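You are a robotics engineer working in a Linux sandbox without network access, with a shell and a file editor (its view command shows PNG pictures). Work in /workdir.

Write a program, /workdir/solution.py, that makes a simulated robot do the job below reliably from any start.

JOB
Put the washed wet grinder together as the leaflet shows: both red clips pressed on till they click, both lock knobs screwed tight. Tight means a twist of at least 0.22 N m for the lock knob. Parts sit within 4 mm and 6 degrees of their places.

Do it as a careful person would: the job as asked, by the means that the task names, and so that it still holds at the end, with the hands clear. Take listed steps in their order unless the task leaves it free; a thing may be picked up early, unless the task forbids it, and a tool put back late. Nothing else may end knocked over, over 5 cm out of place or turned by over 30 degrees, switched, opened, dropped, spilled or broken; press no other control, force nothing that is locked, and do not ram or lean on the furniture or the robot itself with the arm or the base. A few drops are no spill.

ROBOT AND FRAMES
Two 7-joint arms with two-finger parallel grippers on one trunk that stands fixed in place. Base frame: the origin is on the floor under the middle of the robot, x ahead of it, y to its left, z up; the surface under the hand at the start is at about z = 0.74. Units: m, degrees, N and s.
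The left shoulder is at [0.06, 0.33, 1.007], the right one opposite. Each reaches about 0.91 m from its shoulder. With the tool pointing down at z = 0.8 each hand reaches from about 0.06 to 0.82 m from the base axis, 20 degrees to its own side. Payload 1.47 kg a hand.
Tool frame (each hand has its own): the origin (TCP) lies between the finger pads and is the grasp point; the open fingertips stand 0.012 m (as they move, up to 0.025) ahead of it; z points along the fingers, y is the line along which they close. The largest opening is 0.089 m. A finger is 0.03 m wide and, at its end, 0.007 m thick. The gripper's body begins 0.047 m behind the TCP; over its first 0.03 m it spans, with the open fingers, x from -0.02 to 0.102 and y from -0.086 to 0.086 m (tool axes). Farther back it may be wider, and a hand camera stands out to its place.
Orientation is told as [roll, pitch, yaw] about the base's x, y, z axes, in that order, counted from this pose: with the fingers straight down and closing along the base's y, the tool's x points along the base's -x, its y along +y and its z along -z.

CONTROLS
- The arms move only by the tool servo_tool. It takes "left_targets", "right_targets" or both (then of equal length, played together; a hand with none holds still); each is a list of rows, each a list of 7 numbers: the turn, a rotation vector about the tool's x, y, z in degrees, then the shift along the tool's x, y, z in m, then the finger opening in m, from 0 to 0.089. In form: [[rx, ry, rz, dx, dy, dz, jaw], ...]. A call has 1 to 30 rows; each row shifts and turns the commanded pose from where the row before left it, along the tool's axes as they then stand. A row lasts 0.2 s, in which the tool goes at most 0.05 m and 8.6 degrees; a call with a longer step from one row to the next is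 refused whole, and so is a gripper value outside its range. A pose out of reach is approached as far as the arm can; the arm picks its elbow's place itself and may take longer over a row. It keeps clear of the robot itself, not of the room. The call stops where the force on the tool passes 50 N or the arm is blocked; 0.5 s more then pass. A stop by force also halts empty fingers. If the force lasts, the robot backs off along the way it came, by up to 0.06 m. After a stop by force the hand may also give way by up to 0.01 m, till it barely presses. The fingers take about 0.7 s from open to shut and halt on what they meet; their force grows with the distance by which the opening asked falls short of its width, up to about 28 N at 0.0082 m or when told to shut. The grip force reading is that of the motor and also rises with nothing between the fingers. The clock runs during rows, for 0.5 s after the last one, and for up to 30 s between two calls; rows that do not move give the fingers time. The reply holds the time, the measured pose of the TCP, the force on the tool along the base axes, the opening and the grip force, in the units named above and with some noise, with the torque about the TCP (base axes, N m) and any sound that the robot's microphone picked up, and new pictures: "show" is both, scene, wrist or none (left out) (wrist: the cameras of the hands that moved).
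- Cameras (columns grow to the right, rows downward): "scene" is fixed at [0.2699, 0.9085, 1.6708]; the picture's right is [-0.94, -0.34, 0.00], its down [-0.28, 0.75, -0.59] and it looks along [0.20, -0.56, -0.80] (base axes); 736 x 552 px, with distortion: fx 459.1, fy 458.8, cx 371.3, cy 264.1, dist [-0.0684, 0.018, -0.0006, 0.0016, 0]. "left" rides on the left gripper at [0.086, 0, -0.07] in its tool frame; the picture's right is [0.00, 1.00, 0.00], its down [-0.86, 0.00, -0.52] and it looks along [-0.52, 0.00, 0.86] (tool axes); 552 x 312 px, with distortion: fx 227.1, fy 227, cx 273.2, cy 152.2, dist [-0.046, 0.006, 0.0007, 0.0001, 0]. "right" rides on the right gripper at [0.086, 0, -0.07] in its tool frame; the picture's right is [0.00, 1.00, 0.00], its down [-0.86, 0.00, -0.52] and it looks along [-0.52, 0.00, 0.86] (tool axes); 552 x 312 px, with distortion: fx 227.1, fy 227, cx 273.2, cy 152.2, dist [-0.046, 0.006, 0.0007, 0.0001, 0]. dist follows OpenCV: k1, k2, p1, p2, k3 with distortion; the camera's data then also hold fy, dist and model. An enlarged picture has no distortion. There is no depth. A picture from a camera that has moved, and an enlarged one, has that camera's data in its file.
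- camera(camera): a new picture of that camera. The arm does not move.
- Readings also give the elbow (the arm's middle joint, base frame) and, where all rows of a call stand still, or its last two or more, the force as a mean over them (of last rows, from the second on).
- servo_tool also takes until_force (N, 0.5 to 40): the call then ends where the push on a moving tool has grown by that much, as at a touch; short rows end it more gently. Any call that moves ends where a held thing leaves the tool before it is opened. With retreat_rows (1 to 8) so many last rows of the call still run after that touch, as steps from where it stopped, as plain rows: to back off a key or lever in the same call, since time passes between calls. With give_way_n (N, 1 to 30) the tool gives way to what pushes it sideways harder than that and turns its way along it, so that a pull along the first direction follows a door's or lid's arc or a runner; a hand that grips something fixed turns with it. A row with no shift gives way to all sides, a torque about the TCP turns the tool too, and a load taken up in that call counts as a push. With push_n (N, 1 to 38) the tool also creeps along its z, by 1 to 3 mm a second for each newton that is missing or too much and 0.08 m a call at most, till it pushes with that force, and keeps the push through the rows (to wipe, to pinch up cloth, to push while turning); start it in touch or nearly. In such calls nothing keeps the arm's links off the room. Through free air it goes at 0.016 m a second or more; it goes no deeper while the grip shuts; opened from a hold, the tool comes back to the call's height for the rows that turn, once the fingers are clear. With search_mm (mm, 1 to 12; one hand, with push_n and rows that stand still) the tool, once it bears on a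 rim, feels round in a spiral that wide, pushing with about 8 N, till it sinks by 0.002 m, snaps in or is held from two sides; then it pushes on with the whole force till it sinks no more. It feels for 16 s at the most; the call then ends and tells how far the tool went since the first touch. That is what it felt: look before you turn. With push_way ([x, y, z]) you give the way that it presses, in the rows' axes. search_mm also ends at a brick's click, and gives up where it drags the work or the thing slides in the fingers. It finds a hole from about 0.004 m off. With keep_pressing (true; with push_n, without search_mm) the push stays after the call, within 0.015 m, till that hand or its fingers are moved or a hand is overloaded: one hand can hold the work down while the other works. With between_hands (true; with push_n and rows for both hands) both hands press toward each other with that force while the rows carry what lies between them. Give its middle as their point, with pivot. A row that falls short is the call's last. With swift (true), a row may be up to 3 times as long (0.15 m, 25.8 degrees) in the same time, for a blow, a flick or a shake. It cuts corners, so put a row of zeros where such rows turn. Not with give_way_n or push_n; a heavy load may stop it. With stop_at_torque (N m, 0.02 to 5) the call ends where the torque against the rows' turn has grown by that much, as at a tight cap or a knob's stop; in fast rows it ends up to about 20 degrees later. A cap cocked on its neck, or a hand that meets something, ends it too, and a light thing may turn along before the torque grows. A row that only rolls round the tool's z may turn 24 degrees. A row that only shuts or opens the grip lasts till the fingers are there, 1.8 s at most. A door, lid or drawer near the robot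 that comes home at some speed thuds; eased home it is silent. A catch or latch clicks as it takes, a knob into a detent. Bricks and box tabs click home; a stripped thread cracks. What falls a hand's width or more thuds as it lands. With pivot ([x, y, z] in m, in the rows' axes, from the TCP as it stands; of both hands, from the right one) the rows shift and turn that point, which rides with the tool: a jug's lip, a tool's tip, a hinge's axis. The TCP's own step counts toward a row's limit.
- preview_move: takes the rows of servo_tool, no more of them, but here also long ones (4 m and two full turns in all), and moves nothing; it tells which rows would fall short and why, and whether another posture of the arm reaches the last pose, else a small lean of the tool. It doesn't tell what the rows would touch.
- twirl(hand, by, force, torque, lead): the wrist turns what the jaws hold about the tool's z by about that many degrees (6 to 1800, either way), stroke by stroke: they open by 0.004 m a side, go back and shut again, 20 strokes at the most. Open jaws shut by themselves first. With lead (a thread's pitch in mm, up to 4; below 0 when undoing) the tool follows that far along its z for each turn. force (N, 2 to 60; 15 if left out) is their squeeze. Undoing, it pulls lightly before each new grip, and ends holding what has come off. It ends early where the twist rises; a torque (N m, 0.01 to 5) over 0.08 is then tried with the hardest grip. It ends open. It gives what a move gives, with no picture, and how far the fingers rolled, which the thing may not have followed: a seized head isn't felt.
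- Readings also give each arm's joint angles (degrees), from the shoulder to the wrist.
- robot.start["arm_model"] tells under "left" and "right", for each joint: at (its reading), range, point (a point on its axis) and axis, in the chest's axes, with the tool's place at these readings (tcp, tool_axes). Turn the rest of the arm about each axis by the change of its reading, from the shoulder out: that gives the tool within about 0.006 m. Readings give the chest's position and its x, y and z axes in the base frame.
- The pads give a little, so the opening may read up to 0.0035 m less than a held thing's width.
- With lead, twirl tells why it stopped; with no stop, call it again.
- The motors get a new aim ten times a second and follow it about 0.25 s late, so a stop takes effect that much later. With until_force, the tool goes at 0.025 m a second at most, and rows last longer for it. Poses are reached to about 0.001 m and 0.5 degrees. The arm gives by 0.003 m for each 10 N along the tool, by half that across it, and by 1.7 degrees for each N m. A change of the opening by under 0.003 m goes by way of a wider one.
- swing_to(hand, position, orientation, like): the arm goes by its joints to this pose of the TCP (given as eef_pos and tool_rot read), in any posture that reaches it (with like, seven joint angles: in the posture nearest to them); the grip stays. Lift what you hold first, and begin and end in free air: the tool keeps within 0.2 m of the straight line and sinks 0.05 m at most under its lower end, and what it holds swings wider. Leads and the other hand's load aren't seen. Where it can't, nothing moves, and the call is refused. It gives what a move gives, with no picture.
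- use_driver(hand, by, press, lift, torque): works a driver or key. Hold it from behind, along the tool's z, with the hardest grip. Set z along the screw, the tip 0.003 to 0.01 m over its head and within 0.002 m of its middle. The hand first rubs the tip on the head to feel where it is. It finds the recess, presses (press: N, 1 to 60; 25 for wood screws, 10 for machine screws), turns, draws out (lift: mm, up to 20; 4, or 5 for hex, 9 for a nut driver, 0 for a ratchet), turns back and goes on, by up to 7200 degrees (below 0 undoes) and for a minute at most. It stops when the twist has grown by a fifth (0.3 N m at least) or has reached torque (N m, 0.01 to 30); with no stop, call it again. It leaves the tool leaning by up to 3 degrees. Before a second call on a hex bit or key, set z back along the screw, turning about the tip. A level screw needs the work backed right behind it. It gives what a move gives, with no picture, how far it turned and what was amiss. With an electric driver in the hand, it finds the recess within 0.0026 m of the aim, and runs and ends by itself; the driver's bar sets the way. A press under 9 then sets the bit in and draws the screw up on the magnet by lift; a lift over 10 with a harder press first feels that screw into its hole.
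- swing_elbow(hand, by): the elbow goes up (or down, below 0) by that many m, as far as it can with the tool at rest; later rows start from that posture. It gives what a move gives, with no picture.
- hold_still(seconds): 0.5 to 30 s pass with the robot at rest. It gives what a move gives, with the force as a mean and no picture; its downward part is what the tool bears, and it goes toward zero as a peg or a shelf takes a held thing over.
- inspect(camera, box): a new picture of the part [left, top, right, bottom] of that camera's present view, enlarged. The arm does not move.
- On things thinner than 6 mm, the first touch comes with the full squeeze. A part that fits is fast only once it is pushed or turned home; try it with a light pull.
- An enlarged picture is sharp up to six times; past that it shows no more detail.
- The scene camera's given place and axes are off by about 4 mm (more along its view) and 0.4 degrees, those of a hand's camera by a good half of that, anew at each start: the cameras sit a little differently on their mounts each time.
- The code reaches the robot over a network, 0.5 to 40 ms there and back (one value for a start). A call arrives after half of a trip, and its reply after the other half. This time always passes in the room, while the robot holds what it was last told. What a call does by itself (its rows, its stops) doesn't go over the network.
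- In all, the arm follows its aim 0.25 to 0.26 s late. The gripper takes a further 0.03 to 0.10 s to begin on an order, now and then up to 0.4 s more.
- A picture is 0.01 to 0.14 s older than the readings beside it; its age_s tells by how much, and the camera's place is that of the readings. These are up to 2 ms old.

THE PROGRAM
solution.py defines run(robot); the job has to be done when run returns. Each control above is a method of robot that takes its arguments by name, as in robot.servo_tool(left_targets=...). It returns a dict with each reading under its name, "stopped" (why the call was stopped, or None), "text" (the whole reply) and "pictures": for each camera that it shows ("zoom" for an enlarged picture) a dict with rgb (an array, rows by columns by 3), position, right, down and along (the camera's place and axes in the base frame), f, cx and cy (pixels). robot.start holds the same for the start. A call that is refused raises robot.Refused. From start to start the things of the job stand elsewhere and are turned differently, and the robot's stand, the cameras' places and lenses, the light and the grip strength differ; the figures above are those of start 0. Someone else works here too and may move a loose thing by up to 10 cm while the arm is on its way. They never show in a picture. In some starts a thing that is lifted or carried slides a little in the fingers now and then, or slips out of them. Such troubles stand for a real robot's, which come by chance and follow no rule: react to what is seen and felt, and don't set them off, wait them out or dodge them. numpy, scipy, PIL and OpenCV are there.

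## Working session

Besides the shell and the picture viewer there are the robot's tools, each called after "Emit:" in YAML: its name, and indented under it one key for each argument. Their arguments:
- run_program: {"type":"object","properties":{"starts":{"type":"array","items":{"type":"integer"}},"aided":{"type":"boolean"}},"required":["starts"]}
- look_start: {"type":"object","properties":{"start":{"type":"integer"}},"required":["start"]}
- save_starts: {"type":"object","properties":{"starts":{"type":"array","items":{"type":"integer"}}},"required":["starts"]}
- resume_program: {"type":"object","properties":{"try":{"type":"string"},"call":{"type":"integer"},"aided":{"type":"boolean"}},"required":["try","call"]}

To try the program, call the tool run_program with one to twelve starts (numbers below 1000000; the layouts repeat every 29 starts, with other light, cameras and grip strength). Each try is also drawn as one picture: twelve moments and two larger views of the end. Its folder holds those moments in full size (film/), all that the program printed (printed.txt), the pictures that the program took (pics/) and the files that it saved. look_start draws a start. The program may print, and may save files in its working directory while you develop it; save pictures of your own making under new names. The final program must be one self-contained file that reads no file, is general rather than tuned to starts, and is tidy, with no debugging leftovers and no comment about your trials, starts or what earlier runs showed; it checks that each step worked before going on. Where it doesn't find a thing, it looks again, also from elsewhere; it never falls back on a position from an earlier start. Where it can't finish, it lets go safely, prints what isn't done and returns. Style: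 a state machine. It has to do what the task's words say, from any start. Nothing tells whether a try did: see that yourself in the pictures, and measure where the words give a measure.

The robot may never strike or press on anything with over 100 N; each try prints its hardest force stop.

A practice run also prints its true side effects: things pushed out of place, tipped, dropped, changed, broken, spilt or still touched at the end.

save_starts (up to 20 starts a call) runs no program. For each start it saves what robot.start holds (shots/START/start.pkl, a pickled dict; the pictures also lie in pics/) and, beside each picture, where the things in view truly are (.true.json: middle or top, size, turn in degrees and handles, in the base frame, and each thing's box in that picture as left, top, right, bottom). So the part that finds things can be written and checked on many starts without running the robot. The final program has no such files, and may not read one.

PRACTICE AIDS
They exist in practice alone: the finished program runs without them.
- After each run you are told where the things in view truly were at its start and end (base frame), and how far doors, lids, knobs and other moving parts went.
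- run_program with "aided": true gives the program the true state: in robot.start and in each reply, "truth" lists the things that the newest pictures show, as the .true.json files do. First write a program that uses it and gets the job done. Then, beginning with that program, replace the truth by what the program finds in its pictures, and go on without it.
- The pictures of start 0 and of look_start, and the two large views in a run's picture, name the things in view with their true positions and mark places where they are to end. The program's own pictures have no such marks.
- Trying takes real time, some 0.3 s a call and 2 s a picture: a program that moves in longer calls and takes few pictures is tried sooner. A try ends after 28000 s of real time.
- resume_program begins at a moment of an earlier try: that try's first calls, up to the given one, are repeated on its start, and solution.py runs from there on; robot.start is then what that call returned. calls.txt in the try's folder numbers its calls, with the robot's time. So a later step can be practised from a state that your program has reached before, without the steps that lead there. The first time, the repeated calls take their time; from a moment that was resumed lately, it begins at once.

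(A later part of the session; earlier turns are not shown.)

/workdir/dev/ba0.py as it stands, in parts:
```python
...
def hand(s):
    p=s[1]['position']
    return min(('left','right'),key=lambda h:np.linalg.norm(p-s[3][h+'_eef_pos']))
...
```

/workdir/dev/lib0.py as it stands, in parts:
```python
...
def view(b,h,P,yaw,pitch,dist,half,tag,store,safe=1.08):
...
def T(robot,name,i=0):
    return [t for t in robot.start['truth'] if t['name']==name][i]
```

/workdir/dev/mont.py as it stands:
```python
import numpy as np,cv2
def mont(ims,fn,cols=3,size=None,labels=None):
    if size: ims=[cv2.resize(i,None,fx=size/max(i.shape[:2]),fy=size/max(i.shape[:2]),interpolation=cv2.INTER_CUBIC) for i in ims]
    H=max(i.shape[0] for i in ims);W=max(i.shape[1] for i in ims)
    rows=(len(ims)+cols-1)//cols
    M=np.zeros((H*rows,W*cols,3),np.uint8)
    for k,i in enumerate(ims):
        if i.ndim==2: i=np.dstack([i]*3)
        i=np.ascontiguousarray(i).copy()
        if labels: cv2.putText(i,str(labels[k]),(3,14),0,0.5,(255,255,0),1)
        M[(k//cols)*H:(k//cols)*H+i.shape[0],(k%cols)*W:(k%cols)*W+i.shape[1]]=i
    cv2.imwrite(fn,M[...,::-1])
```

```bash
mkdir -p /workdir/src; cd /workdir; cat > src/a_geom.py <<'EOF'
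import itertools
import math

import cv2
import numpy as np
from scipy.spatial.transform import Rotation

MM = 0.001
UP = np.array([0.0, 0.0, 1.0])
TOOL_DOWN = np.diag([-1.0, 1.0, -1.0])


# ---------------------------------------------------------------- poses (4 x 4 matrices)

def pose(position=(0, 0, 0), axes=None):
    out = np.eye(4)
    out[:3, 3] = position
    if axes is not None:
        out[:3, :3] = axes
    return out


def shift(x=0.0, y=0.0, z=0.0):
    return pose((x, y, z))


def turn(axis, degrees):
    c, s = math.cos(math.radians(degrees)), math.sin(math.radians(degrees))
    i, j = {"x": (1, 2), "y": (2, 0), "z": (0, 1)}[axis]
    out = np.eye(4)
    out[i, i], out[i, j], out[j, i], out[j, j] = c, -s, s, c
    return out


def inverse(frame):
    return pose(-frame[:3, :3].T @ frame[:3, 3], frame[:3, :3].T)


def apply(frame, points):
    return np.asarray(points, float) @ frame[:3, :3].T + frame[:3, 3]


def rotation(vector):
    return cv2.Rodrigues(np.asarray(vector, float))[0]


def rotation_vector(axes):
    return Rotation.from_matrix(axes[:3, :3]).as_rotvec()


def angle_between(a, b):
    return math.degrees(math.acos(np.clip((np.trace(a[:3, :3].T @ b[:3, :3]) - 1) / 2, -1, 1)))


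def distance(a, b):
    return float(np.linalg.norm(a[:3, 3] - b[:3, 3]))


def heading(frame):
    return math.degrees(math.atan2(frame[1, 0], frame[0, 0]))


def lean(frame):
    return math.degrees(math.acos(np.clip(frame[2, 2], -1, 1)))


def wrap(degrees, period=360.0):
    return (degrees + period / 2) % period - period / 2


def unit(vectors):
    return vectors / np.maximum(np.linalg.norm(vectors, axis=-1, keepdims=True), 1e-12)


def tool_pose(position, yaw=0.0, pitch=0.0, roll=0.0):
    return shift(*position) @ turn("z", yaw) @ turn("y", pitch) @ turn("x", roll) @ pose(axes=TOOL_DOWN)


# ---------------------------------------------------------------- shapes (built in mm, kept in m)

def circle(radius, x=0.0, y=0.0, count=48):
    angles = np.arange(count) * 2 * np.pi / count
    return np.c_[x + radius * np.cos(angles), y + radius * np.sin(angles)]


def rectangle(x0, x1, y0, y1, corner=0.0):
    (x0, x1), (y0, y1) = sorted((x0, x1)), sorted((y0, y1))
    corners = [(x1 - corner, y1 - corner), (x0 + corner, y1 - corner),
               (x0 + corner, y0 + corner), (x1 - corner, y0 + corner)]
    if not corner:
        return np.array(corners, float)
    arcs = np.radians(np.arange(4)[:, None] * 90 + np.linspace(0, 90, 6))
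    return np.concatenate([np.c_[x + corner * np.cos(a), y + corner * np.sin(a)] for (x, y), a in zip(corners, arcs)])


class Shape:
    """Convex solids, and samples of their edges: point, tangent, and the normals of the two faces."""

    def __init__(self, spacing):
        self.spacing = spacing * MM
        self.solids = []
        self.corners = []
        self.point, self.tangent, self.first, self.second = (np.zeros((0, 3)) for _ in range(4))
        self.sharp = np.zeros(0, bool)

    def add_edges(self, starts, ends, first, second):
        lengths = np.linalg.norm(ends - starts, axis=1)
        counts = np.maximum(1, np.round(lengths / self.spacing)).astype(int)
        edge = np.repeat(np.arange(len(starts)), counts)
        share = np.concatenate([(np.arange(n) + 0.5) / n for n in counts])[:, None]
        self.point = np.r_[self.point, starts[edge] + share * (ends - starts)[edge]]
        self.tangent = np.r_[self.tangent, unit(ends - starts)[edge]]
        self.first, self.second = np.r_[self.first, first[edge]], np.r_[self.second, second[edge]]
        self.sharp = np.r_[self.sharp, ((first * second).sum(1) < 0.8)[edge]]

    def loft(self, layers, frame=np.eye(4), edges=True):
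        """A convex solid through (outline, height) layers, from the bottom up."""
        rings = [apply(frame, np.c_[outline, np.full(len(outline), z)] * MM) for outline, z in layers]
        cap = np.tile(frame[:3, 2], (len(rings[0]), 1))
        bands = [unit(np.cross(np.roll(a, -1, 0) - a, b - a)) for a, b in zip(rings, rings[1:])]
        normals = np.concatenate(bands + [-cap[:1], cap[:1]])
        anchors = np.concatenate(rings[:-1] + [rings[0][:1], rings[-1][:1]])
        self.solids.append((normals, (normals * anchors).sum(1)))
        self.corners.append(np.concatenate(rings))
        if edges:
            for ring, below, above in zip(rings, [-cap] + bands, bands + [cap]):
                self.add_edges(ring, np.roll(ring, -1, 0), below, above)
            for a, b, band in zip(rings, rings[1:], bands):
                self.add_edges(a, b, np.roll(band, 1, 0), band)
        return self

    def prism(self, outline, z0, z1, **options):
        return self.loft([(outline, z0), (outline, z1)], **options)

    def box(self, x0, x1, y0, y1, z0, z1, **options):
        return self.prism(rectangle(x0, x1, y0, y1), z0, z1, **options)

    def mark(self, outline, z, facing=1.0):
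        """A line on a flat face: the rim of a hole, or paint."""
        ring = np.c_[outline, np.full(len(outline), z)] * MM
        normal = np.tile(UP * facing, (len(ring), 1))
        known = len(self.sharp)
        self.add_edges(ring, np.roll(ring, -1, 0), normal, normal)
        self.sharp[known:] = True
        return self

    def hides(self, points, eye, gap=0.4 * MM):
        """Which points lie in or behind a solid as seen from the eye (all in the shape's frame)."""
        rays = eye - points
        lengths = np.linalg.norm(rays, axis=1)
        rays = rays / lengths[:, None]
        hidden = np.zeros(len(points), bool)
        for normals, offsets in self.solids:
            room = offsets - 0.05 * MM - points @ normals.T
            slope = rays @ normals.T
            slope[np.abs(slope) < 1e-9] = 1e-9
            crossing = room / slope
            enter = np.where(slope < 0, crossing, gap).max(1)
            leave = np.where(slope > 0, crossing, np.inf).min(1)
            hidden |= (np.maximum(enter, gap) < leave) & (enter < lengths)
        return hidden

    def holds(self, points, margin=0.0):
        """For each point, in how many solids (grown by the margin) it lies."""
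        return sum(((points @ normals.T - offsets).max(1) < margin).astype(int) for normals, offsets in self.solids)

    def seen_edges(self, eye):
        """The samples that are a visible outline or crease from the eye."""
        rays = eye - self.point
        first, second = (self.first * rays).sum(1) > 0, (self.second * rays).sum(1) > 0
        index = np.flatnonzero((first != second) | (first & self.sharp))
        index = index[~self.hides(self.point[index], eye)]
        if len(self.solids) > 1:
            index = index[self.holds(self.point[index], 0.05 * MM) < 2]
        return index
EOF
cat > src/c_vision.py <<'EOF'


# ---------------------------------------------------------------- pictures

class View:
    """A picture with its camera; the mount's correction is shared by all views of that camera."""

    def __init__(self, picture, mount=None):
        self.rgb = picture["rgb"]
        self.height, self.width = self.rgb.shape[:2]
        self.focal = np.array([picture["f"], picture.get("fy", picture["f"])], float)
        self.centre = np.array([picture["cx"], picture["cy"]], float)
        self.lens = list(picture.get("dist") or [0.0] * 5)
        axes = np.c_[picture["right"], picture["down"], picture["along"]]
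        self.stated = pose(picture["position"], Rotation.from_matrix(axes).as_matrix())
        self.mount = np.eye(4) if mount is None else mount
        self.screens = []
        self.smoothed = {}

    @property
    def frame(self):
        return self.stated @ self.mount

    @property
    def eye(self):
        return self.frame[:3, 3]

    def pixels(self, local):
        flat = local[..., :2] / np.maximum(local[..., 2:], 1e-4)
        if any(self.lens):
            k1, k2, p1, p2, k3 = self.lens
            x, y = flat[..., 0], flat[..., 1]
            r2 = np.minimum(x * x + y * y, 4.0)
            gain = 1 + r2 * (k1 + r2 * (k2 + r2 * k3))
            flat = np.stack([x * gain + 2 * p1 * x * y + p2 * (r2 + 2 * x * x),
                             y * gain + p1 * (r2 + 2 * y * y) + 2 * p2 * x * y], -1)
        return flat * self.focal + self.centre

    def project(self, points):
        return self.pixels(apply(inverse(self.frame), points))

    def inside(self, pixels, border=2.0):
        return ((pixels >= border) & (pixels <= [self.width - 1 - border, self.height - 1 - border])).all(-1)

    def screened(self, points, screens=()):
        """Which points are hidden by the fingers or by other things."""
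        hidden = np.zeros(len(points), bool)
        for shape, frame in itertools.chain(self.screens, screens):
            back = inverse(frame)
            hidden |= shape.hides(apply(back, points), apply(back, self.eye))
        return hidden

    def image(self, blur):
        if blur not in self.smoothed:
            self.smoothed[blur] = cv2.GaussianBlur(self.rgb.astype(np.float32), (0, 0), blur)
        return self.smoothed[blur]

    def colours(self, pixels, blur=0.7):
        pixels = pixels.astype(np.float32)
        return cv2.remap(self.image(blur), pixels[..., 0], pixels[..., 1], cv2.INTER_LINEAR,
                         borderMode=cv2.BORDER_REPLICATE)

    def edge_offsets(self, pixels, normals, reach):
        """Offset along each normal to the likeliest edge within about `reach` pixels, and its strength."""
        step = max(0.5, reach / 6)
        offsets = np.arange(-math.ceil(2.5 * reach / step) - 2, math.ceil(2.5 * reach / step) + 3) * step
        along = np.c_[-normals[:, 1], normals[:, 0]]
        line = pixels[:, None] + offsets[None, :, None] * normals[:, None]
        blur = 0.7 if reach < 4 else 1.4
        profile = sum(self.colours(line + k * along[:, None], blur) for k in (-1.5, 0, 1.5)) / 3
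        slope = np.linalg.norm(profile[:, 2:] - profile[:, :-2], axis=2) / (2 * step)
        level = cv2.blur(profile.mean(2), (7, 1))[:, 2:-2]
        left, middle, right = slope[:, :-2], slope[:, 1:-1], slope[:, 2:]
        strength = middle / (1.0 + 0.02 * level)
        merit = ((middle >= left) & (middle > right)) * strength / (strength + 3) * np.exp(
            -0.5 * (offsets[2:-2] / reach) ** 2)
        best = np.arange(len(pixels)), merit.argmax(1)
        bend = np.minimum(left[best] - 2 * middle[best] + right[best], -1e-6)
        fine = np.clip(0.5 * (left[best] - right[best]) / bend, -0.5, 0.5)
        return offsets[2:-2][best[1]] + fine * step, strength[best] * (merit[best] > 0)


class Match:
    """The edges of a placed shape, paired with the edges in one view."""

    def __init__(self, view, shape, frame, reach, screens=(), index=None):
        if index is None:
            index = shape.seen_edges(apply(inverse(frame), view.eye))
            points = apply(frame, shape.point[index])
            keep = view.inside(view.project(points), 4)
            index = index[keep][~view.screened(points[keep], screens)]
        self.view, self.index = view, index
        self.points = apply(frame, shape.point[index])
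        self.pixels = view.project(self.points)
        along = unit(view.project(self.points + 0.2 * MM * shape.tangent[index] @ frame[:3, :3].T) - self.pixels)
        self.normals = np.c_[-along[:, 1], along[:, 0]]
        self.offset = self.strength = np.zeros(0)
        if len(index):
            self.offset, self.strength = view.edge_offsets(self.pixels, self.normals, reach)
        self.trust = np.clip((self.strength - 0.6) / 2.0, 0, 1)
        self.weight = self.trust / (1 + (self.offset / (0.7 * reach)) ** 2) ** 2

    def gradient(self):
        """How each sample's offset follows a shift of its point (base frame)."""
        return np.stack([((self.view.project(self.points + step) - self.pixels) * self.normals).sum(1)
                         for step in np.eye(3) * 1e-5], 1) / 1e-5
EOF
cat > dev/dims.py <<'EOF'
import sys; sys.path.insert(0,'/workdir/dev')
import pickle
exec(open('/workdir/src/a_geom.py').read()); exec(open('/workdir/src/c_vision.py').read())
from mont import mont
def handof(s):
    return min(('left','right'),key=lambda h:np.linalg.norm(s[1]['position']-s[3][h+'_eef_pos']))
def tipz(w): return -0.030+math.sqrt(0.055**2-(0.0355-(0.089-w)/2)**2)
def fingers(w,m=1.5):
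    s=Shape(3);t=tipz(w)/MM;h=w/2/MM
    for g in(-1,1):
        s.box(-15-m,15+m,g*(h-m),g*(h+7+m),t-45,t+m,edges=False)
        s.box(-15-m,15+m,g*(h+2),g*(h+30),t-75,t-9,edges=False)
    return s
MOUNT={h:pose(x[3:],rotation(x[:3])) for h in('left','right') for x in [np.load(f'/workdir/dev/cal0_{h}.npy')]}
try: MOUNT=pickle.load(open('/workdir/dev/mount0.pkl','rb'))
except Exception: pass
def mkview(s,k=1):
    h=handof(s);v=View(s[k],MOUNT[h]);r=s[3];a=r[h+'_tool_rot']
    v.tool=tool_pose(r[h+'_eef_pos'],a[2],a[1],a[0]);v.screens=[(fingers(r[h+'_grip_width']),v.tool)];v.hand=h
    return v
def draw(v,items,scale=2,crop=None):
    im=cv2.resize(v.rgb,None,fx=scale,fy=scale,interpolation=cv2.INTER_CUBIC)
    im=np.clip((im/255.)**0.75*255,0,255).astype(np.uint8)
    for shape,frame in items:
        m=Match(v,shape,frame,1.5)
        for p,w in zip(m.pixels,m.weight):
            cv2.circle(im,tuple(np.round(((p+0.5)*scale-0.5)*16).astype(int).tolist()),12,(0,255,0) if w>0.3 else (255,0,255),-1,cv2.LINE_AA,4)
    return im
def fitdims(build,D,free,views,frame,cal=False,reaches=(6,4,3,2,2,1.5,1.5,1.2,1.2),posefree=(0,1,5),verbose=True):
    D=dict(D);frame=frame.copy()
    for reach in reaches:
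        sh=build(D);ms=[Match(v,sh,frame,reach) for v in views]
        dP=[]
        for k in free:
            s2=None
            for e in (1e-3,-1e-3):
                s2=build({**D,k:D[k]+e})
                if len(s2.point)==len(sh.point): break
            dP.append((s2.point-sh.point)@frame[:3,:3].T/e)
        J=[];r=[];w=[]
        for m in ms:
            g=m.gradient();cols=[(g*d[m.index]).sum(1) for d in dP]
            Jp=np.c_[g*MM,np.cross(m.points-frame[:3,3],g)*0.01][:,list(posefree)]
            F=m.view.frame
            Jc=-np.c_[g@F[:3,:3]*MM,np.cross(m.points-F[:3,3],g)@F[:3,:3]*0.01]
            J.append(np.c_[np.array(cols).T.reshape(len(g),-1),Jp,Jc*cal]);r.append(m.offset);w.append(m.weight)
        J=np.concatenate(J);r=np.concatenate(r);w=np.concatenate(w)
        x=np.linalg.solve(J.T@(J*w[:,None])+np.eye(J.shape[1])*1.0,J.T@(w*r))
        for i,k in enumerate(free): D[k]+=x[i]
        p=np.zeros(6);p[list(posefree)]=x[len(free):-6]
        frame=pose(frame[:3,3]+p[:3]*MM,rotation(p[3:]*0.01)@frame[:3,:3])
        if cal:
            M=views[0].mount;M[:]=M@pose(x[-6:-3]*MM,rotation(x[-3:]*0.01))
    if verbose:
        print({k:round(float(v),2) for k,v in D.items()},'pose',(frame[:3,3]/MM).round(2),round(heading(frame),2),'rms',np.sqrt((w*r*r).sum()/w.sum()).round(3),'w',w.mean().round(2))
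        if cal: print('mount',(M[:3,3]/MM).round(2),np.degrees(rotation_vector(M)).round(3))
    return D,frame
S5=pickle.load(open('/workdir/runs/005_start0/z.pkl','rb'));S6=pickle.load(open('/workdir/runs/006_start0/z.pkl','rb'));S7=pickle.load(open('/workdir/runs/007_start0/z.pkl','rb'))
EOF
cat > /tmp/t.py <<'EOF'
exec(open('/workdir/dev/dims.py').read())
def base(D):
    s=Shape(5)
    s.prism(rectangle(D['x0'],D['x1'],-D['w'],D['w'],6),D['top']-10,D['top'])
    s.mark(circle(D['r0'],count=128),D['top']).mark(circle(D['r1'],count=128),D['top'])
    s.prism(rectangle(D['tx0'],D['tx1'],-D['tw'],D['tw'],5),D['top'],D['tz'])
    s.spacing=1*MM
    d=D['d'];e=D['d2']
    s.loft([(rectangle(-d,d,-d,d),D['top']),(rectangle(-d,d,-d,d),D['dz']-3),(rectangle(-e,e,-e,e),D['dz'])])
    for g in(-1,1): s.loft([(circle(D['sr'],D['sx'],g*D['sy'],16),D['tz']),(circle(D['sr'],D['sx'],g*D['sy'],16),D['sz']-1.5),(circle(D['sr']-1,D['sx'],g*D['sy'],16),D['sz'])])
    return s
D=dict(x0=-118,x1=214,w=112,top=72,r0=106.5,r1=109,tx0=130,tx1=200,tw=58,tz=224,d=7,d2=5,dz=86,sr=4,sx=165,sy=32,sz=248)
V=[mkview(s) for s in S6[9:27]]
F=shift(0.45,0.232,0.74)@turn('z',-90)
D,F=fitdims(base,D,list(D),V,F,reaches=(10,8,8,6,6,4,4,3,3,2,2))
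D,F=fitdims(base,D,list(D),V,F,cal=True,reaches=(3,2,2,2,1.5,1.5,1,1,1))
mont([draw(V[i],[(base(D),F)],1.7) for i in (0,2,4,5,10,12,13,14)],'/workdir/pics/a.png',2)
EOF
time python3 /tmp/t.py
```

```text
{'x0': -116.42, 'x1': 209.45, 'w': 108.89, 'top': 80.95, 'r0': 104.43, 'r1': 104.53, 'tx0': 130.33, 'tx1': 203.27, 'tw': 57.39, 'tz': 223.97, 'd': 6.64, 'd2': 5.59, 'dz': 83.43, 'sr': 1.24, 'sx': 167.3, 'sy': 32.12, 'sz': 249.15} pose [450.42 231.08 740.  ] -89.94 rms 0.675 w 0.5
{'x0': -116.69, 'x1': 210.3, 'w': 109.03, 'top': 81.43, 'r0': 104.44, 'r1': 104.45, 'tx0': 130.77, 'tx1': 203.09, 'tw': 57.38, 'tz': 225.4, 'd': 6.64, 'd2': 5.62, 'dz': 83.59, 'sr': 1.18, 'sx': 167.28, 'sy': 32.44, 'sz': 249.85} pose [450.42 231.01 740.  ] -89.93 rms 0.373 w 0.39
mount [ 0.14  0.77 -2.61] [-0.076  0.312 -0.242]
real	0m9.433s
user	0m10.785s
sys	0m0.865s
```

View /workdir/pics/a.png

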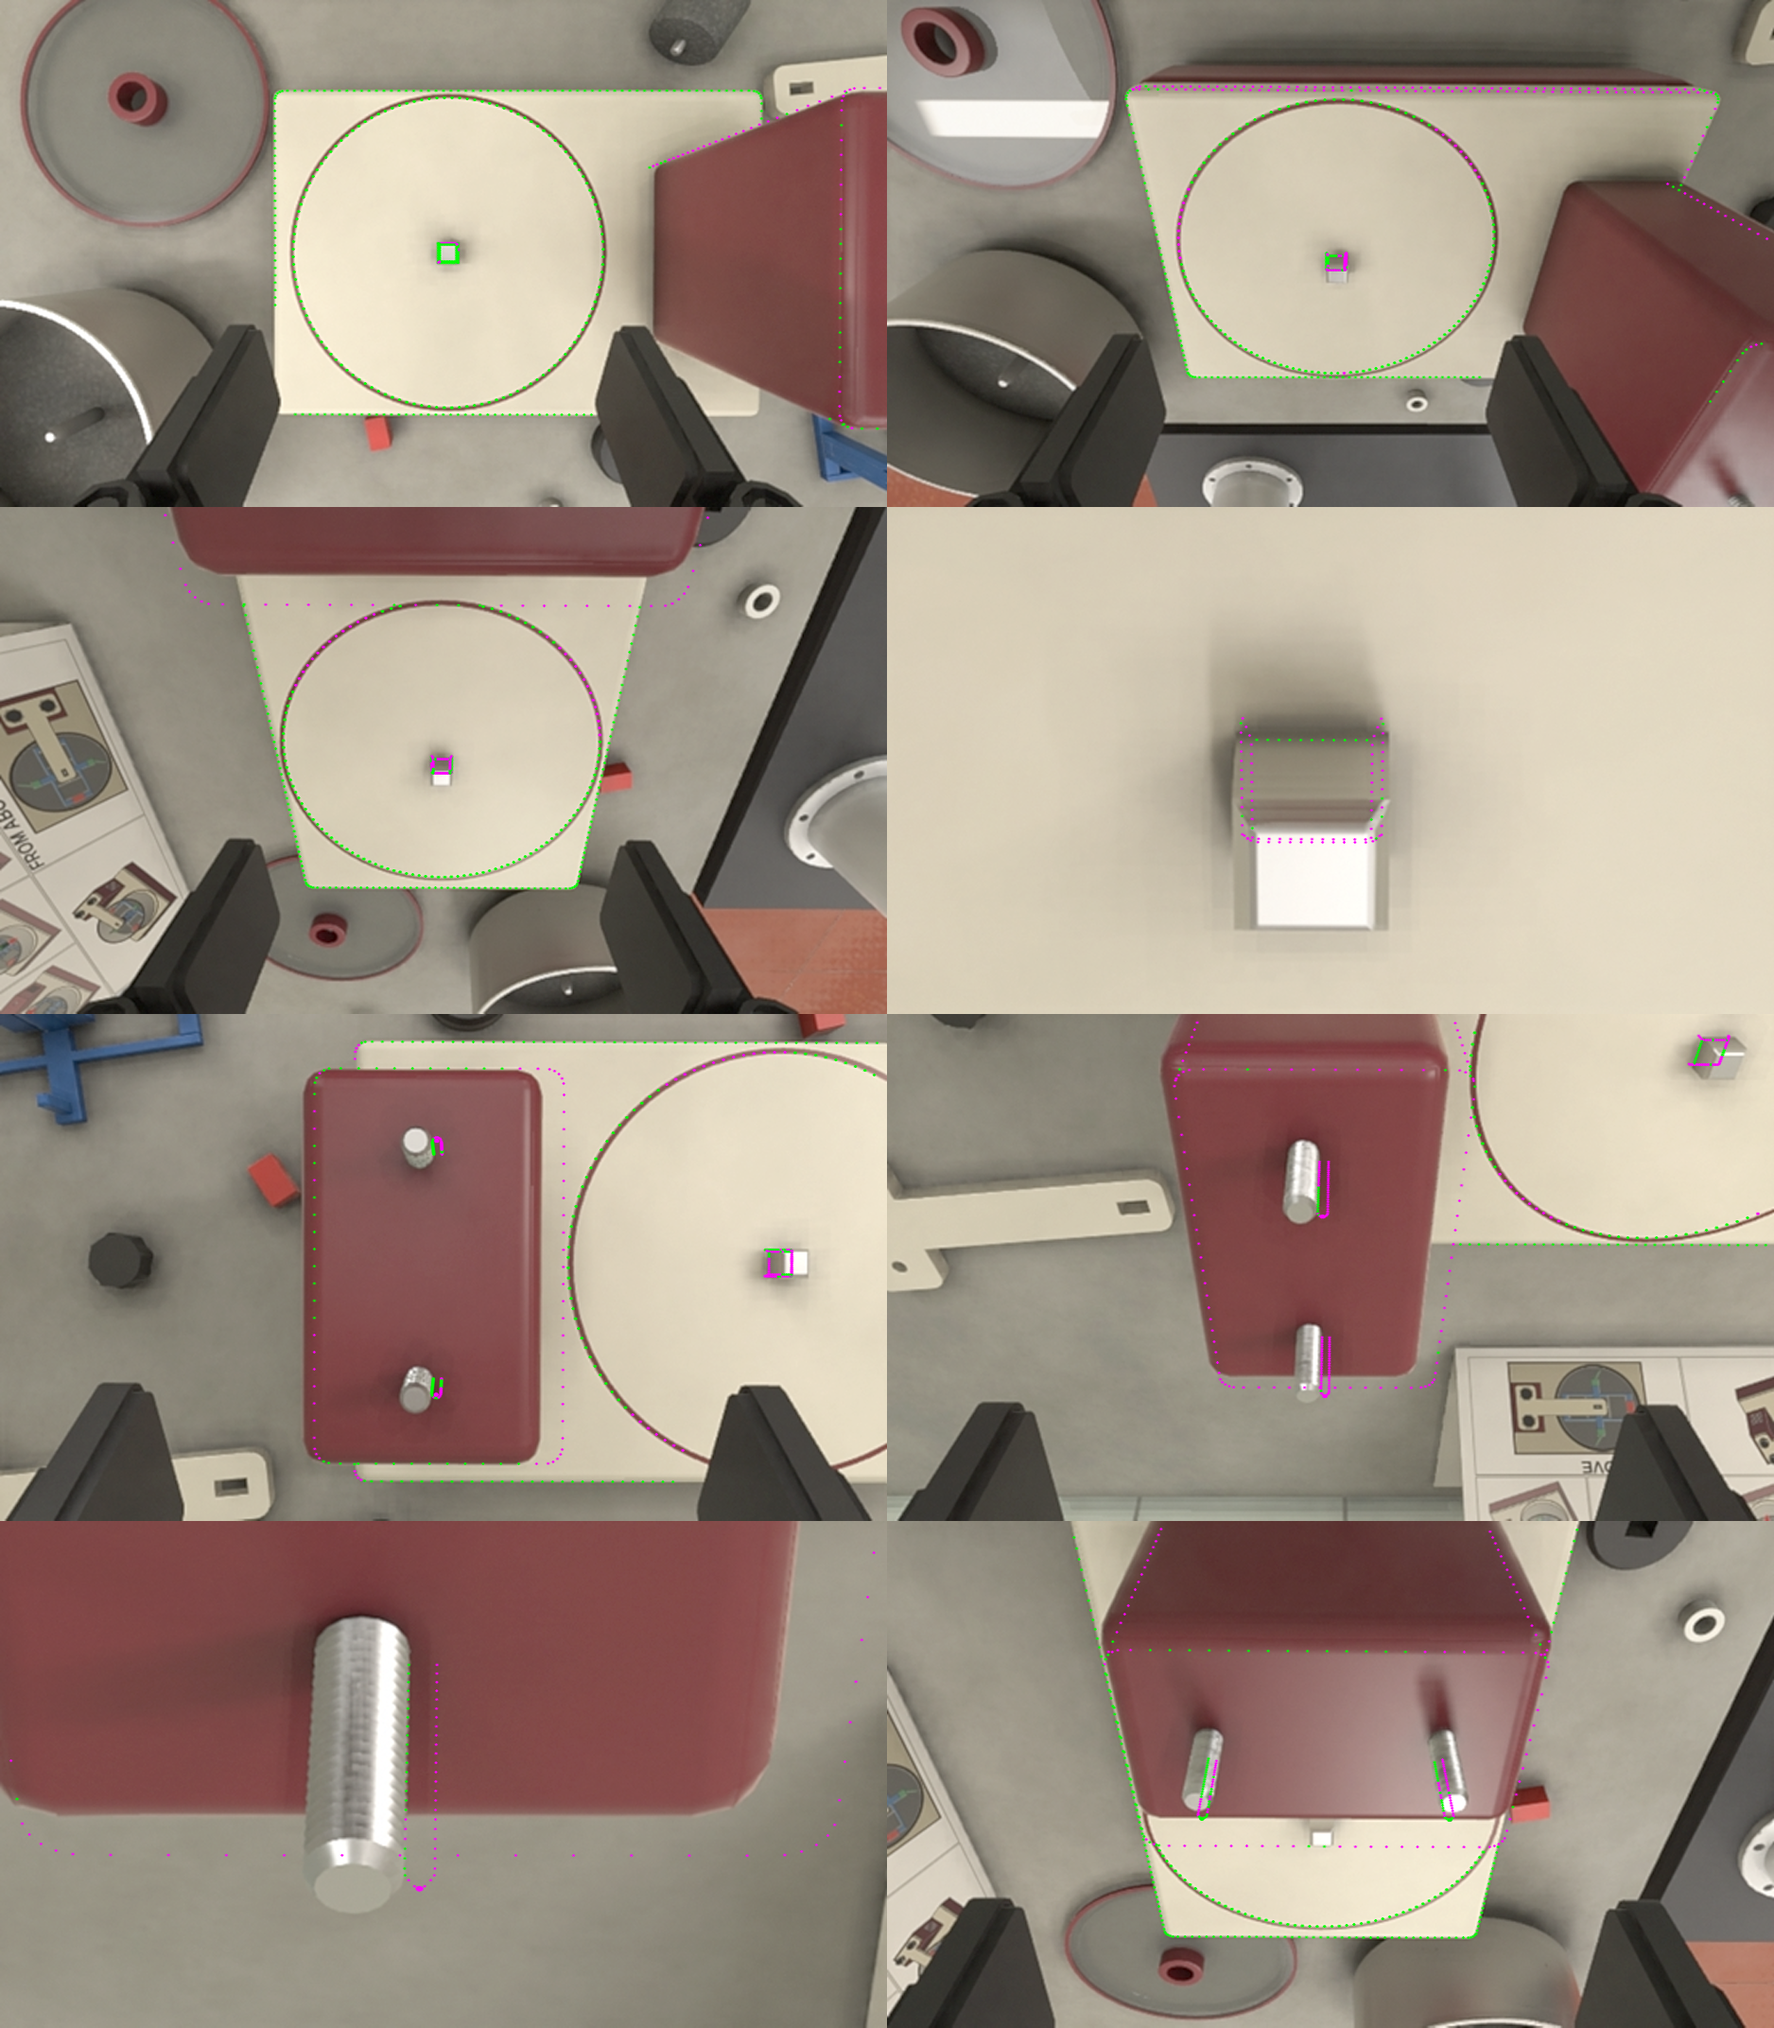

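```bash
cd /workdir; python3 - <<'EOF'
import re
s=open('src/a_geom.py').read()
s=s.replace("        self.sharp = np.zeros(0, bool)\n","        self.sharp = np.zeros(0, bool)\n        self.contrast = np.zeros(0)\n")
s=s.replace("        self.sharp = np.r_[self.sharp, ((first * second).sum(1) < 0.8)[edge]]\n","        self.sharp = np.r_[self.sharp, ((first * second).sum(1) < 0.8)[edge]]\n        self.contrast = np.r_[self.contrast, np.zeros(len(edge))]\n")
s=s.replace('''    def mark(self, outline, z, facing=1.0):
        """A line on a flat face: the rim of a hole, or paint."""''','''    def mark(self, outline, z, contrast=0, facing=1.0):
        """A line on a flat face (a hole's rim, or paint); contrast is 1 where it is brighter outside."""''')
s=s.replace("        self.sharp[known:] = True\n","        self.sharp[known:] = True\n        self.contrast[known:] = contrast * facing\n")
open('src/a_geom.py','w').write(s)
s=open('src/c_vision.py').read()
s=s.replace("def edge_offsets(self, pixels, normals, reach):","def edge_offsets(self, pixels, normals, contrast, reach):")
s=s.replace("""        slope = np.linalg.norm(profile[:, 2:] - profile[:, :-2], axis=2) / (2 * step)
""","""        change = (profile[:, 2:] - profile[:, :-2]) / (2 * step)
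        slope = np.linalg.norm(change, axis=2) * (change.sum(2) * contrast[:, None] >= 0)
""")
s=s.replace("view.edge_offsets(self.pixels, self.normals, reach)","view.edge_offsets(self.pixels, self.normals, shape.contrast[index], reach)")
open('src/c_vision.py','w').write(s)
EOF
cat > /tmp/t.py <<'EOF'
exec(open('/workdir/dev/dims.py').read())
def base(D):
    s=Shape(5)
    s.prism(rectangle(D['x0'],D['x1'],-D['w'],D['w'],6),D['top']-10,D['top']-D['bv'])
    s.mark(circle(D['r0'],count=128),D['top'],-1).mark(circle(D['r1'],count=128),D['top'],1)
    s.loft([(rectangle(D['tx0'],D['tx1'],-D['tw'],D['tw'],5),D['top']),(rectangle(D['tx0'],D['tx1'],-D['tw'],D['tw'],5),D['tz']-4),(rectangle(D['tx0']+1,D['tx1']-1,-D['tw']+1,D['tw']-1,4),D['tz']-1.3),(rectangle(D['tx0']+4,D['tx1']-4,-D['tw']+4,D['tw']-4,1),D['tz'])])
    s.spacing=1*MM
    d=D['d'];e=D['d2']
    s.loft([(rectangle(-d,d,-d,d),D['top']),(rectangle(-d,d,-d,d),D['dz0']),(rectangle(-e,e,-e,e),D['dz'])])
    for g in(-1,1): s.loft([(circle(D['sr'],D['sx'],g*D['sy'],16),D['tz']),(circle(D['sr'],D['sx'],g*D['sy'],16),D['sz']-1.5),(circle(D['sr']-1,D['sx'],g*D['sy'],16),D['sz'])])
    return s
D=dict(x0=-117,x1=210,w=109,top=82,bv=1,r0=104.5,r1=107,tx0=137,tx1=207,tw=58,tz=222,d=7,d2=5.5,dz0=95,dz=98,sr=4,sx=172,sy=32,sz=248)
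V=[mkview(s) for s in S6[9:27]]
F=shift(0.4504,0.231,0.74)@turn('z',-90)
D,F=fitdims(base,D,list(D),V,F,cal=True,reaches=(4,4,4,3,3,3,3,2,2,2,1.5,1.5,1,1,1))
D,F=fitdims(base,D,list(D),V,F,cal=True,reaches=(3,2,2,2,1.5,1.5,1,1,1))
mont([draw(V[i],[(base(D),F)],1.2) for i in (2,5,7,12,13,15)],'/workdir/pics/a.png',2)
EOF
time python3 /tmp/t.py
```

```text
{'x0': -119.03, 'x1': 213.45, 'w': 110.8, 'top': 84.73, 'bv': 9.34, 'r0': 102.2, 'r1': 104.96, 'tx0': 135.67, 'tx1': 207.28, 'tw': 59.2, 'tz': 220.47, 'd': 7.05, 'd2': 5.41, 'dz0': 95.73, 'dz': 98.12, 'sr': 3.97, 'sx': 172.07, 'sy': 32.95, 'sz': 248.42} pose [450.42 230.64 740.  ] -89.93 rms 0.296 w 0.58
mount [ 0.31 -0.39 -1.12] [-0.268  0.288 -0.271]
{'x0': -119.13, 'x1': 213.46, 'w': 110.8, 'top': 84.74, 'bv': 9.53, 'r0': 102.18, 'r1': 104.93, 'tx0': 135.61, 'tx1': 207.22, 'tw': 59.27, 'tz': 220.35, 'd': 7.07, 'd2': 5.45, 'dz0': 95.6, 'dz': 98.02, 'sr': 3.98, 'sx': 172.02, 'sy': 32.95, 'sz': 248.24} pose [450.46 230.58 740.  ] -89.94 rms 0.294 w 0.59
mount [ 0.37 -0.53 -1.01] [-0.289  0.272 -0.262]
real	0m11.216s
user	0m13.750s
sys	0m0.531s
```

View /workdir/pics/a.png

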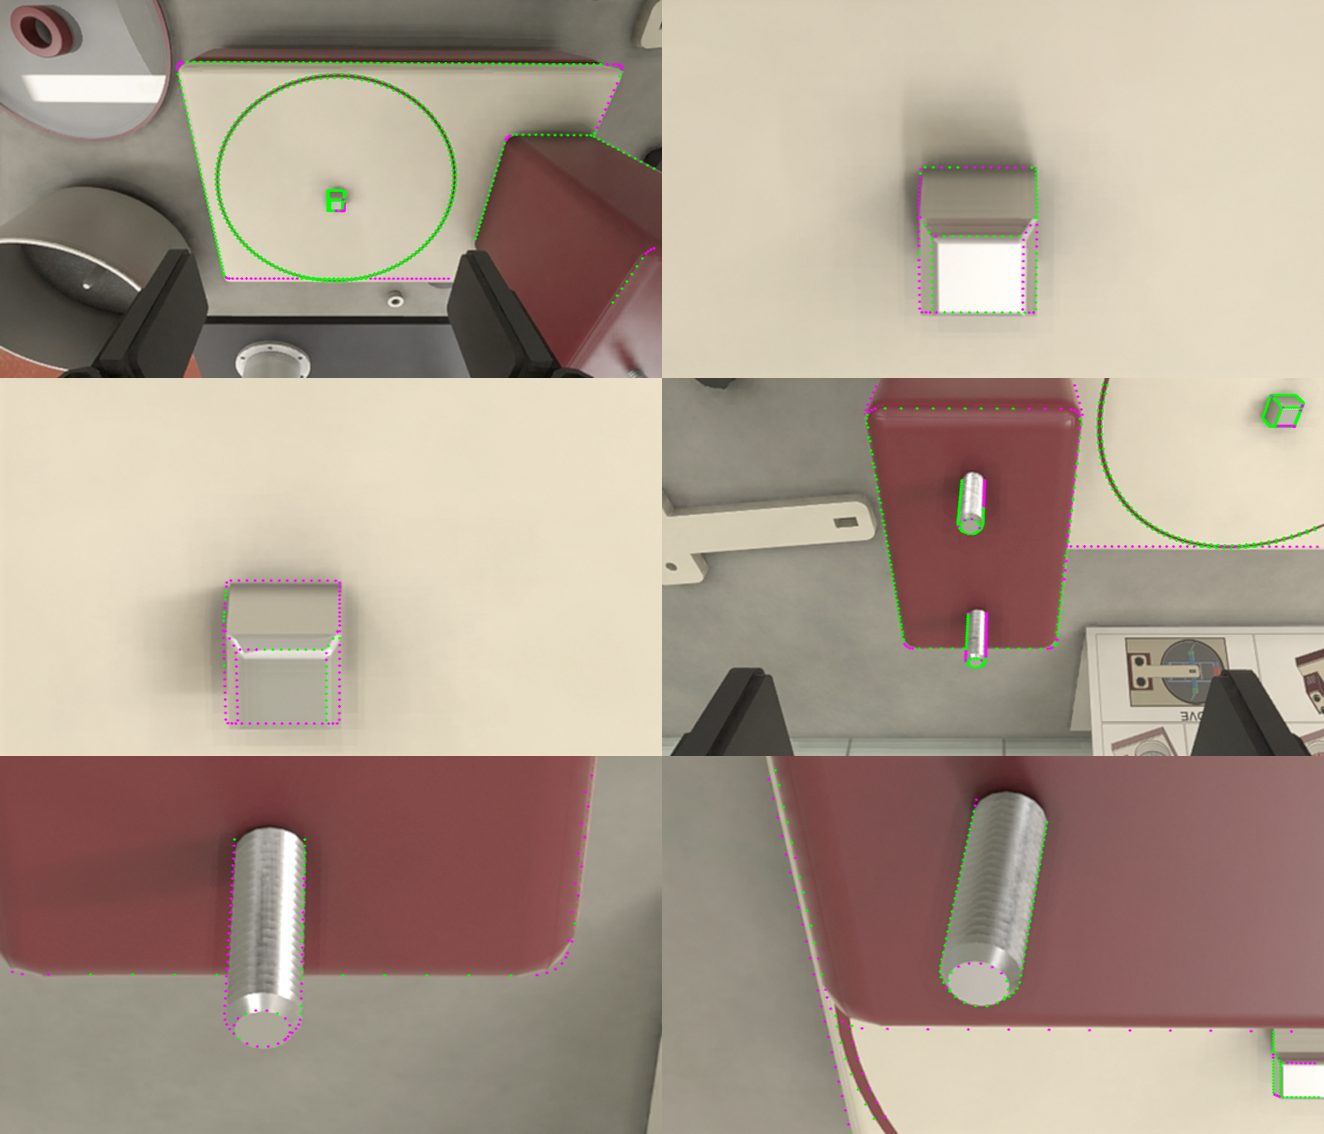

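```bash
cd /workdir; cat > /tmp/t.py <<'EOF'
exec(open('/workdir/dev/dims.py').read())
def pillow(s,x0,x1,w,z0,z1,r):
    L=[(rectangle(x0,x1,-w,w,r+.5),z0)]
    for a in np.radians([0,30,60,90]):
        i=r*(1-math.cos(a));L.append((rectangle(x0+i,x1-i,-w+i,w-i,r+.5-i),z1-r+r*math.sin(a)))
    s.loft(L)
def base(D):
    s=Shape(5)
    pillow(s,D['x0'],D['x1'],D['w'],D['zb'],D['top'],D['bv'])
    s.mark(circle(D['r0'],count=128),D['rz'],-1).mark(circle(D['r1'],count=128),D['rz'],1)
    pillow(s,D['tx0'],D['tx1'],D['tw'],D['top'],D['tz'],D['tb'])
    s.spacing=1*MM
    d=D['d'];e=D['d2']
    s.loft([(rectangle(-d,d,-d,d),D['top']),(rectangle(-d,d,-d,d),D['dz0']),(rectangle(-e,e,-e,e),D['dz'])])
    for g in(-1,1): s.loft([(circle(D['sr'],D['sx'],g*D['sy'],16),D['tz']),(circle(D['sr'],D['sx'],g*D['sy'],16),D['sz']-1.5),(circle(D['sr']-1,D['sx'],g*D['sy'],16),D['sz'])])
    return s
D=dict(x0=-119,x1=213,w=112,zb=66,top=84,rz=84.5,bv=5,r0=102.2,r1=105,tx0=136,tx1=208,tw=60,tz=221,tb=6,d=7,d2=5.5,dz0=95.6,dz=98,sr=4,sx=172,sy=33,sz=248)
V=[mkview(s) for s in S6[9:27]]
F=shift(0.4504,0.2306,0.74)@turn('z',-90)
D,F=fitdims(base,D,[k for k in D if k not in('top','sz')],V,F,cal=True,reaches=(3,3,2,2,2,1.5,1.5,1,1,1,1,1))
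def cradle(D):
    s=Shape(2)
    for g in(-1,1):
        s.box(-85,85,g*D['ry0'],g*D['ry1'],0,D['h'])
        s.box(g*D['ex'],g*85,-D['ry0'],D['ry0'],0,D['h'])
        s.box(-D['aw'],D['aw'],g*D['ay0'],g*68,0,D['h'])
        p,q,y=D['p'],D['p2'],g*D['py']
        s.loft([(rectangle(-p,p,y-p,y+p),D['h']),(rectangle(-p,p,y-p,y+p),D['pz']-2.5),(rectangle(-q,q,y-q,y+q),D['pz'])])
        s.box(g*D['fb'],g*D['fx1'],-D['fi'],D['fi'],D['h'],D['fbz'])
        s.box(g*D['ex'],g*D['fb'],-D['fi'],D['fi'],D['h'],D['fs'])
        s.box(g*9,g*D['ix'],-D['ii'],D['ii'],D['iz0'],D['is'])
        for k in(-1,1):
            s.loft([(rectangle(g*D['ex'],g*D['fx1'],k*D['fi'],k*D['fo']),D['h']),(rectangle(g*D['ex'],g*D['fx1'],k*D['fi'],k*D['fo']),D['fz']-D['fc']),(rectangle(g*D['ex'],g*D['fx1'],k*D['fi2'],k*D['fo']),D['fz'])])
            s.loft([(rectangle(g*7,g*D['ix'],k*D['ii'],k*D['io']),D['iz0']),(rectangle(g*7,g*D['ix'],k*D['ii'],k*D['io']),D['iz']-D['fc']),(rectangle(g*7,g*D['ix'],k*D['ii2'],k*D['io']),D['iz'])])
    s.prism(circle(D['hr'],count=32),D['iz0'],D['hz']).prism(circle(D['pr'],count=32),D['hz'],D['z1'])
    s.spacing=1*MM
    s.loft([(rectangle(-D['tx'],D['tx'],-D['ty'],D['ty']),D['z1']),(rectangle(-D['tx'],D['tx'],-D['ty'],D['ty']),D['z2']),(rectangle(-D['tx2'],D['tx2'],-D['ty2'],D['ty2']),118)])
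    return s
C=dict(ry0=26.5,ry1=32.5,h=8,ex=74,aw=7.5,ay0=12,p=3.5,p2=2.3,py=60,pz=30,fb=82.5,fx1=85,fi=4.3,fo=9,fi2=6.5,fz=50,fbz=48,fs=15,fc=3,ix=23,ii=3.5,ii2=5.5,io=8.5,iz0=3,iz=38,hr=12,hz=42,pr=10,z1=100,z2=114,tx=9,ty=4,tx2=7,ty2=2);C['is']=15
V=[mkview(s) for s in S5[2:10]+S6[27:]]
G=shift(0.301,-0.171,0.74)@turn('z',-81)
C,G=fitdims(cradle,C,list(C),V[:8],G,cal=False,reaches=(3,3,2,2,2))
C,G=fitdims(cradle,C,list(C),V,G,cal=True,reaches=(8,6,6,4,4,3,3,2,2,2,1.5,1.5,1.5))
pickle.dump(MOUNT,open('/workdir/dev/mount0.pkl','wb'))
mont([draw(V[i+8-27],[(cradle(C),G)],1.2)[:,110:550] for i in (28,32,34,37,38,41,42,44,46,48,50,56)],'/workdir/pics/a.png',4)
EOF
time python3 /tmp/t.py
```

```text
{'x0': -116.97, 'x1': 208.79, 'w': 109.02, 'zb': 43.91, 'top': 84.0, 'rz': 84.64, 'bv': 4.75, 'r0': 102.18, 'r1': 104.94, 'tx0': 135.34, 'tx1': 207.55, 'tw': 59.81, 'tz': 221.94, 'tb': 7.53, 'd': 7.08, 'd2': 5.49, 'dz0': 95.68, 'dz': 97.98, 'sr': 3.99, 'sx': 171.98, 'sy': 33.03, 'sz': 248.0} pose [450.51 230.54 740.  ] -89.99 rms 0.269 w 0.67
mount [ 0.47 -0.61 -0.97] [-0.294  0.243 -0.232]Traceback (most recent call last):
  File "/tmp/t.py", line 42, in <module>
    C,G=fitdims(cradle,C,list(C),V[:8],G,cal=False,reaches=(3,3,2,2,2))
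        ~~~~~~~^^^^^^^^^^^^^^^^^^^^^^^^^^^^^^^^^^^^^^^^^^^^^^^^^^^^^^^^
  File "<string>", line 39, in fitdims
ValueError: operands could not be broadcast together with shapes (4928,3) (4920,3) 

real	0m8.620s
user	0m9.780s
sys	0m0.444s
```

View /workdir/pics/a.png

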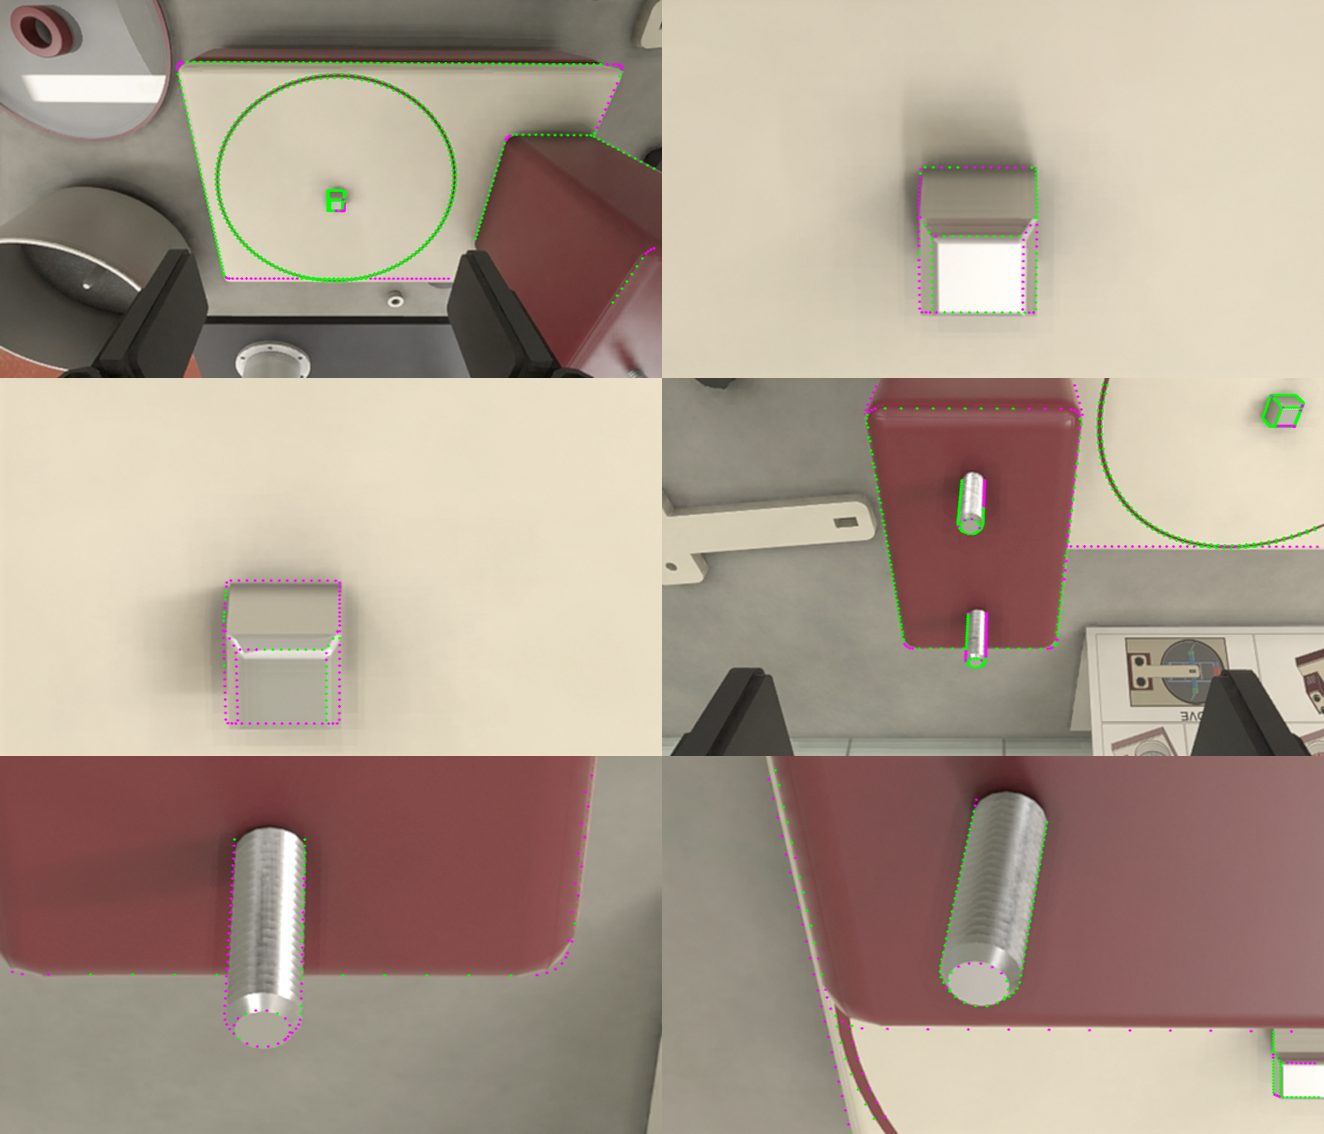

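```bash
cd /workdir; sed -i 's/    D=dict(D);frame=frame.copy()/    D={k:v+(np.random.rand()*0.02+0.005 if k in free else 0) for k,v in D.items()};frame=frame.copy()/' dev/dims.py; rm pics/a.png; time python3 /tmp/t.py | tail -3
```

```text
{'ry0': 27.07, 'ry1': 32.2, 'h': 8.34, 'ex': 73.73, 'aw': 7.72, 'ay0': 12.39, 'p': 3.43, 'p2': 2.37, 'py': 60.12, 'pz': 34.84, 'fb': 81.93, 'fx1': 85.15, 'fi': 4.51, 'fo': 10.39, 'fi2': 6.87, 'fz': 50.65, 'fbz': 48.49, 'fs': 16.38, 'fc': 2.69, 'ix': 24.56, 'ii': 4.59, 'ii2': 4.81, 'io': 9.84, 'iz0': 6.0, 'iz': 37.54, 'hr': 13.51, 'hz': 40.64, 'pr': 9.85, 'z1': 102.63, 'z2': 113.49, 'tx': 9.25, 'ty': 4.04, 'tx2': 7.17, 'ty2': 2.0, 'is': 16.89} pose [ 301.09 -170.46  740.  ] -81.5 rms 0.469 w 0.74
{'ry0': 27.09, 'ry1': 32.57, 'h': 8.33, 'ex': 73.87, 'aw': 7.89, 'ay0': 12.63, 'p': 3.47, 'p2': 2.32, 'py': 60.39, 'pz': 35.35, 'fb': 82.22, 'fx1': 85.37, 'fi': 4.59, 'fo': 10.54, 'fi2': 6.64, 'fz': 52.97, 'fbz': 50.2, 'fs': 17.04, 'fc': 2.4, 'ix': 24.63, 'ii': 4.61, 'ii2': 4.28, 'io': 10.63, 'iz0': 6.82, 'iz': 37.83, 'hr': 13.59, 'hz': 40.95, 'pr': 10.03, 'z1': 102.92, 'z2': 116.51, 'tx': 9.08, 'ty': 4.02, 'tx2': 7.25, 'ty2': 2.15, 'is': 17.27} pose [ 301.09 -170.57  740.  ] -81.35 rms 0.449 w 0.6
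mount [ 1.97  0.54 -3.78] [0.193 0.164 0.031]
real	0m43.661s
user	0m46.577s
sys	0m0.913s
```

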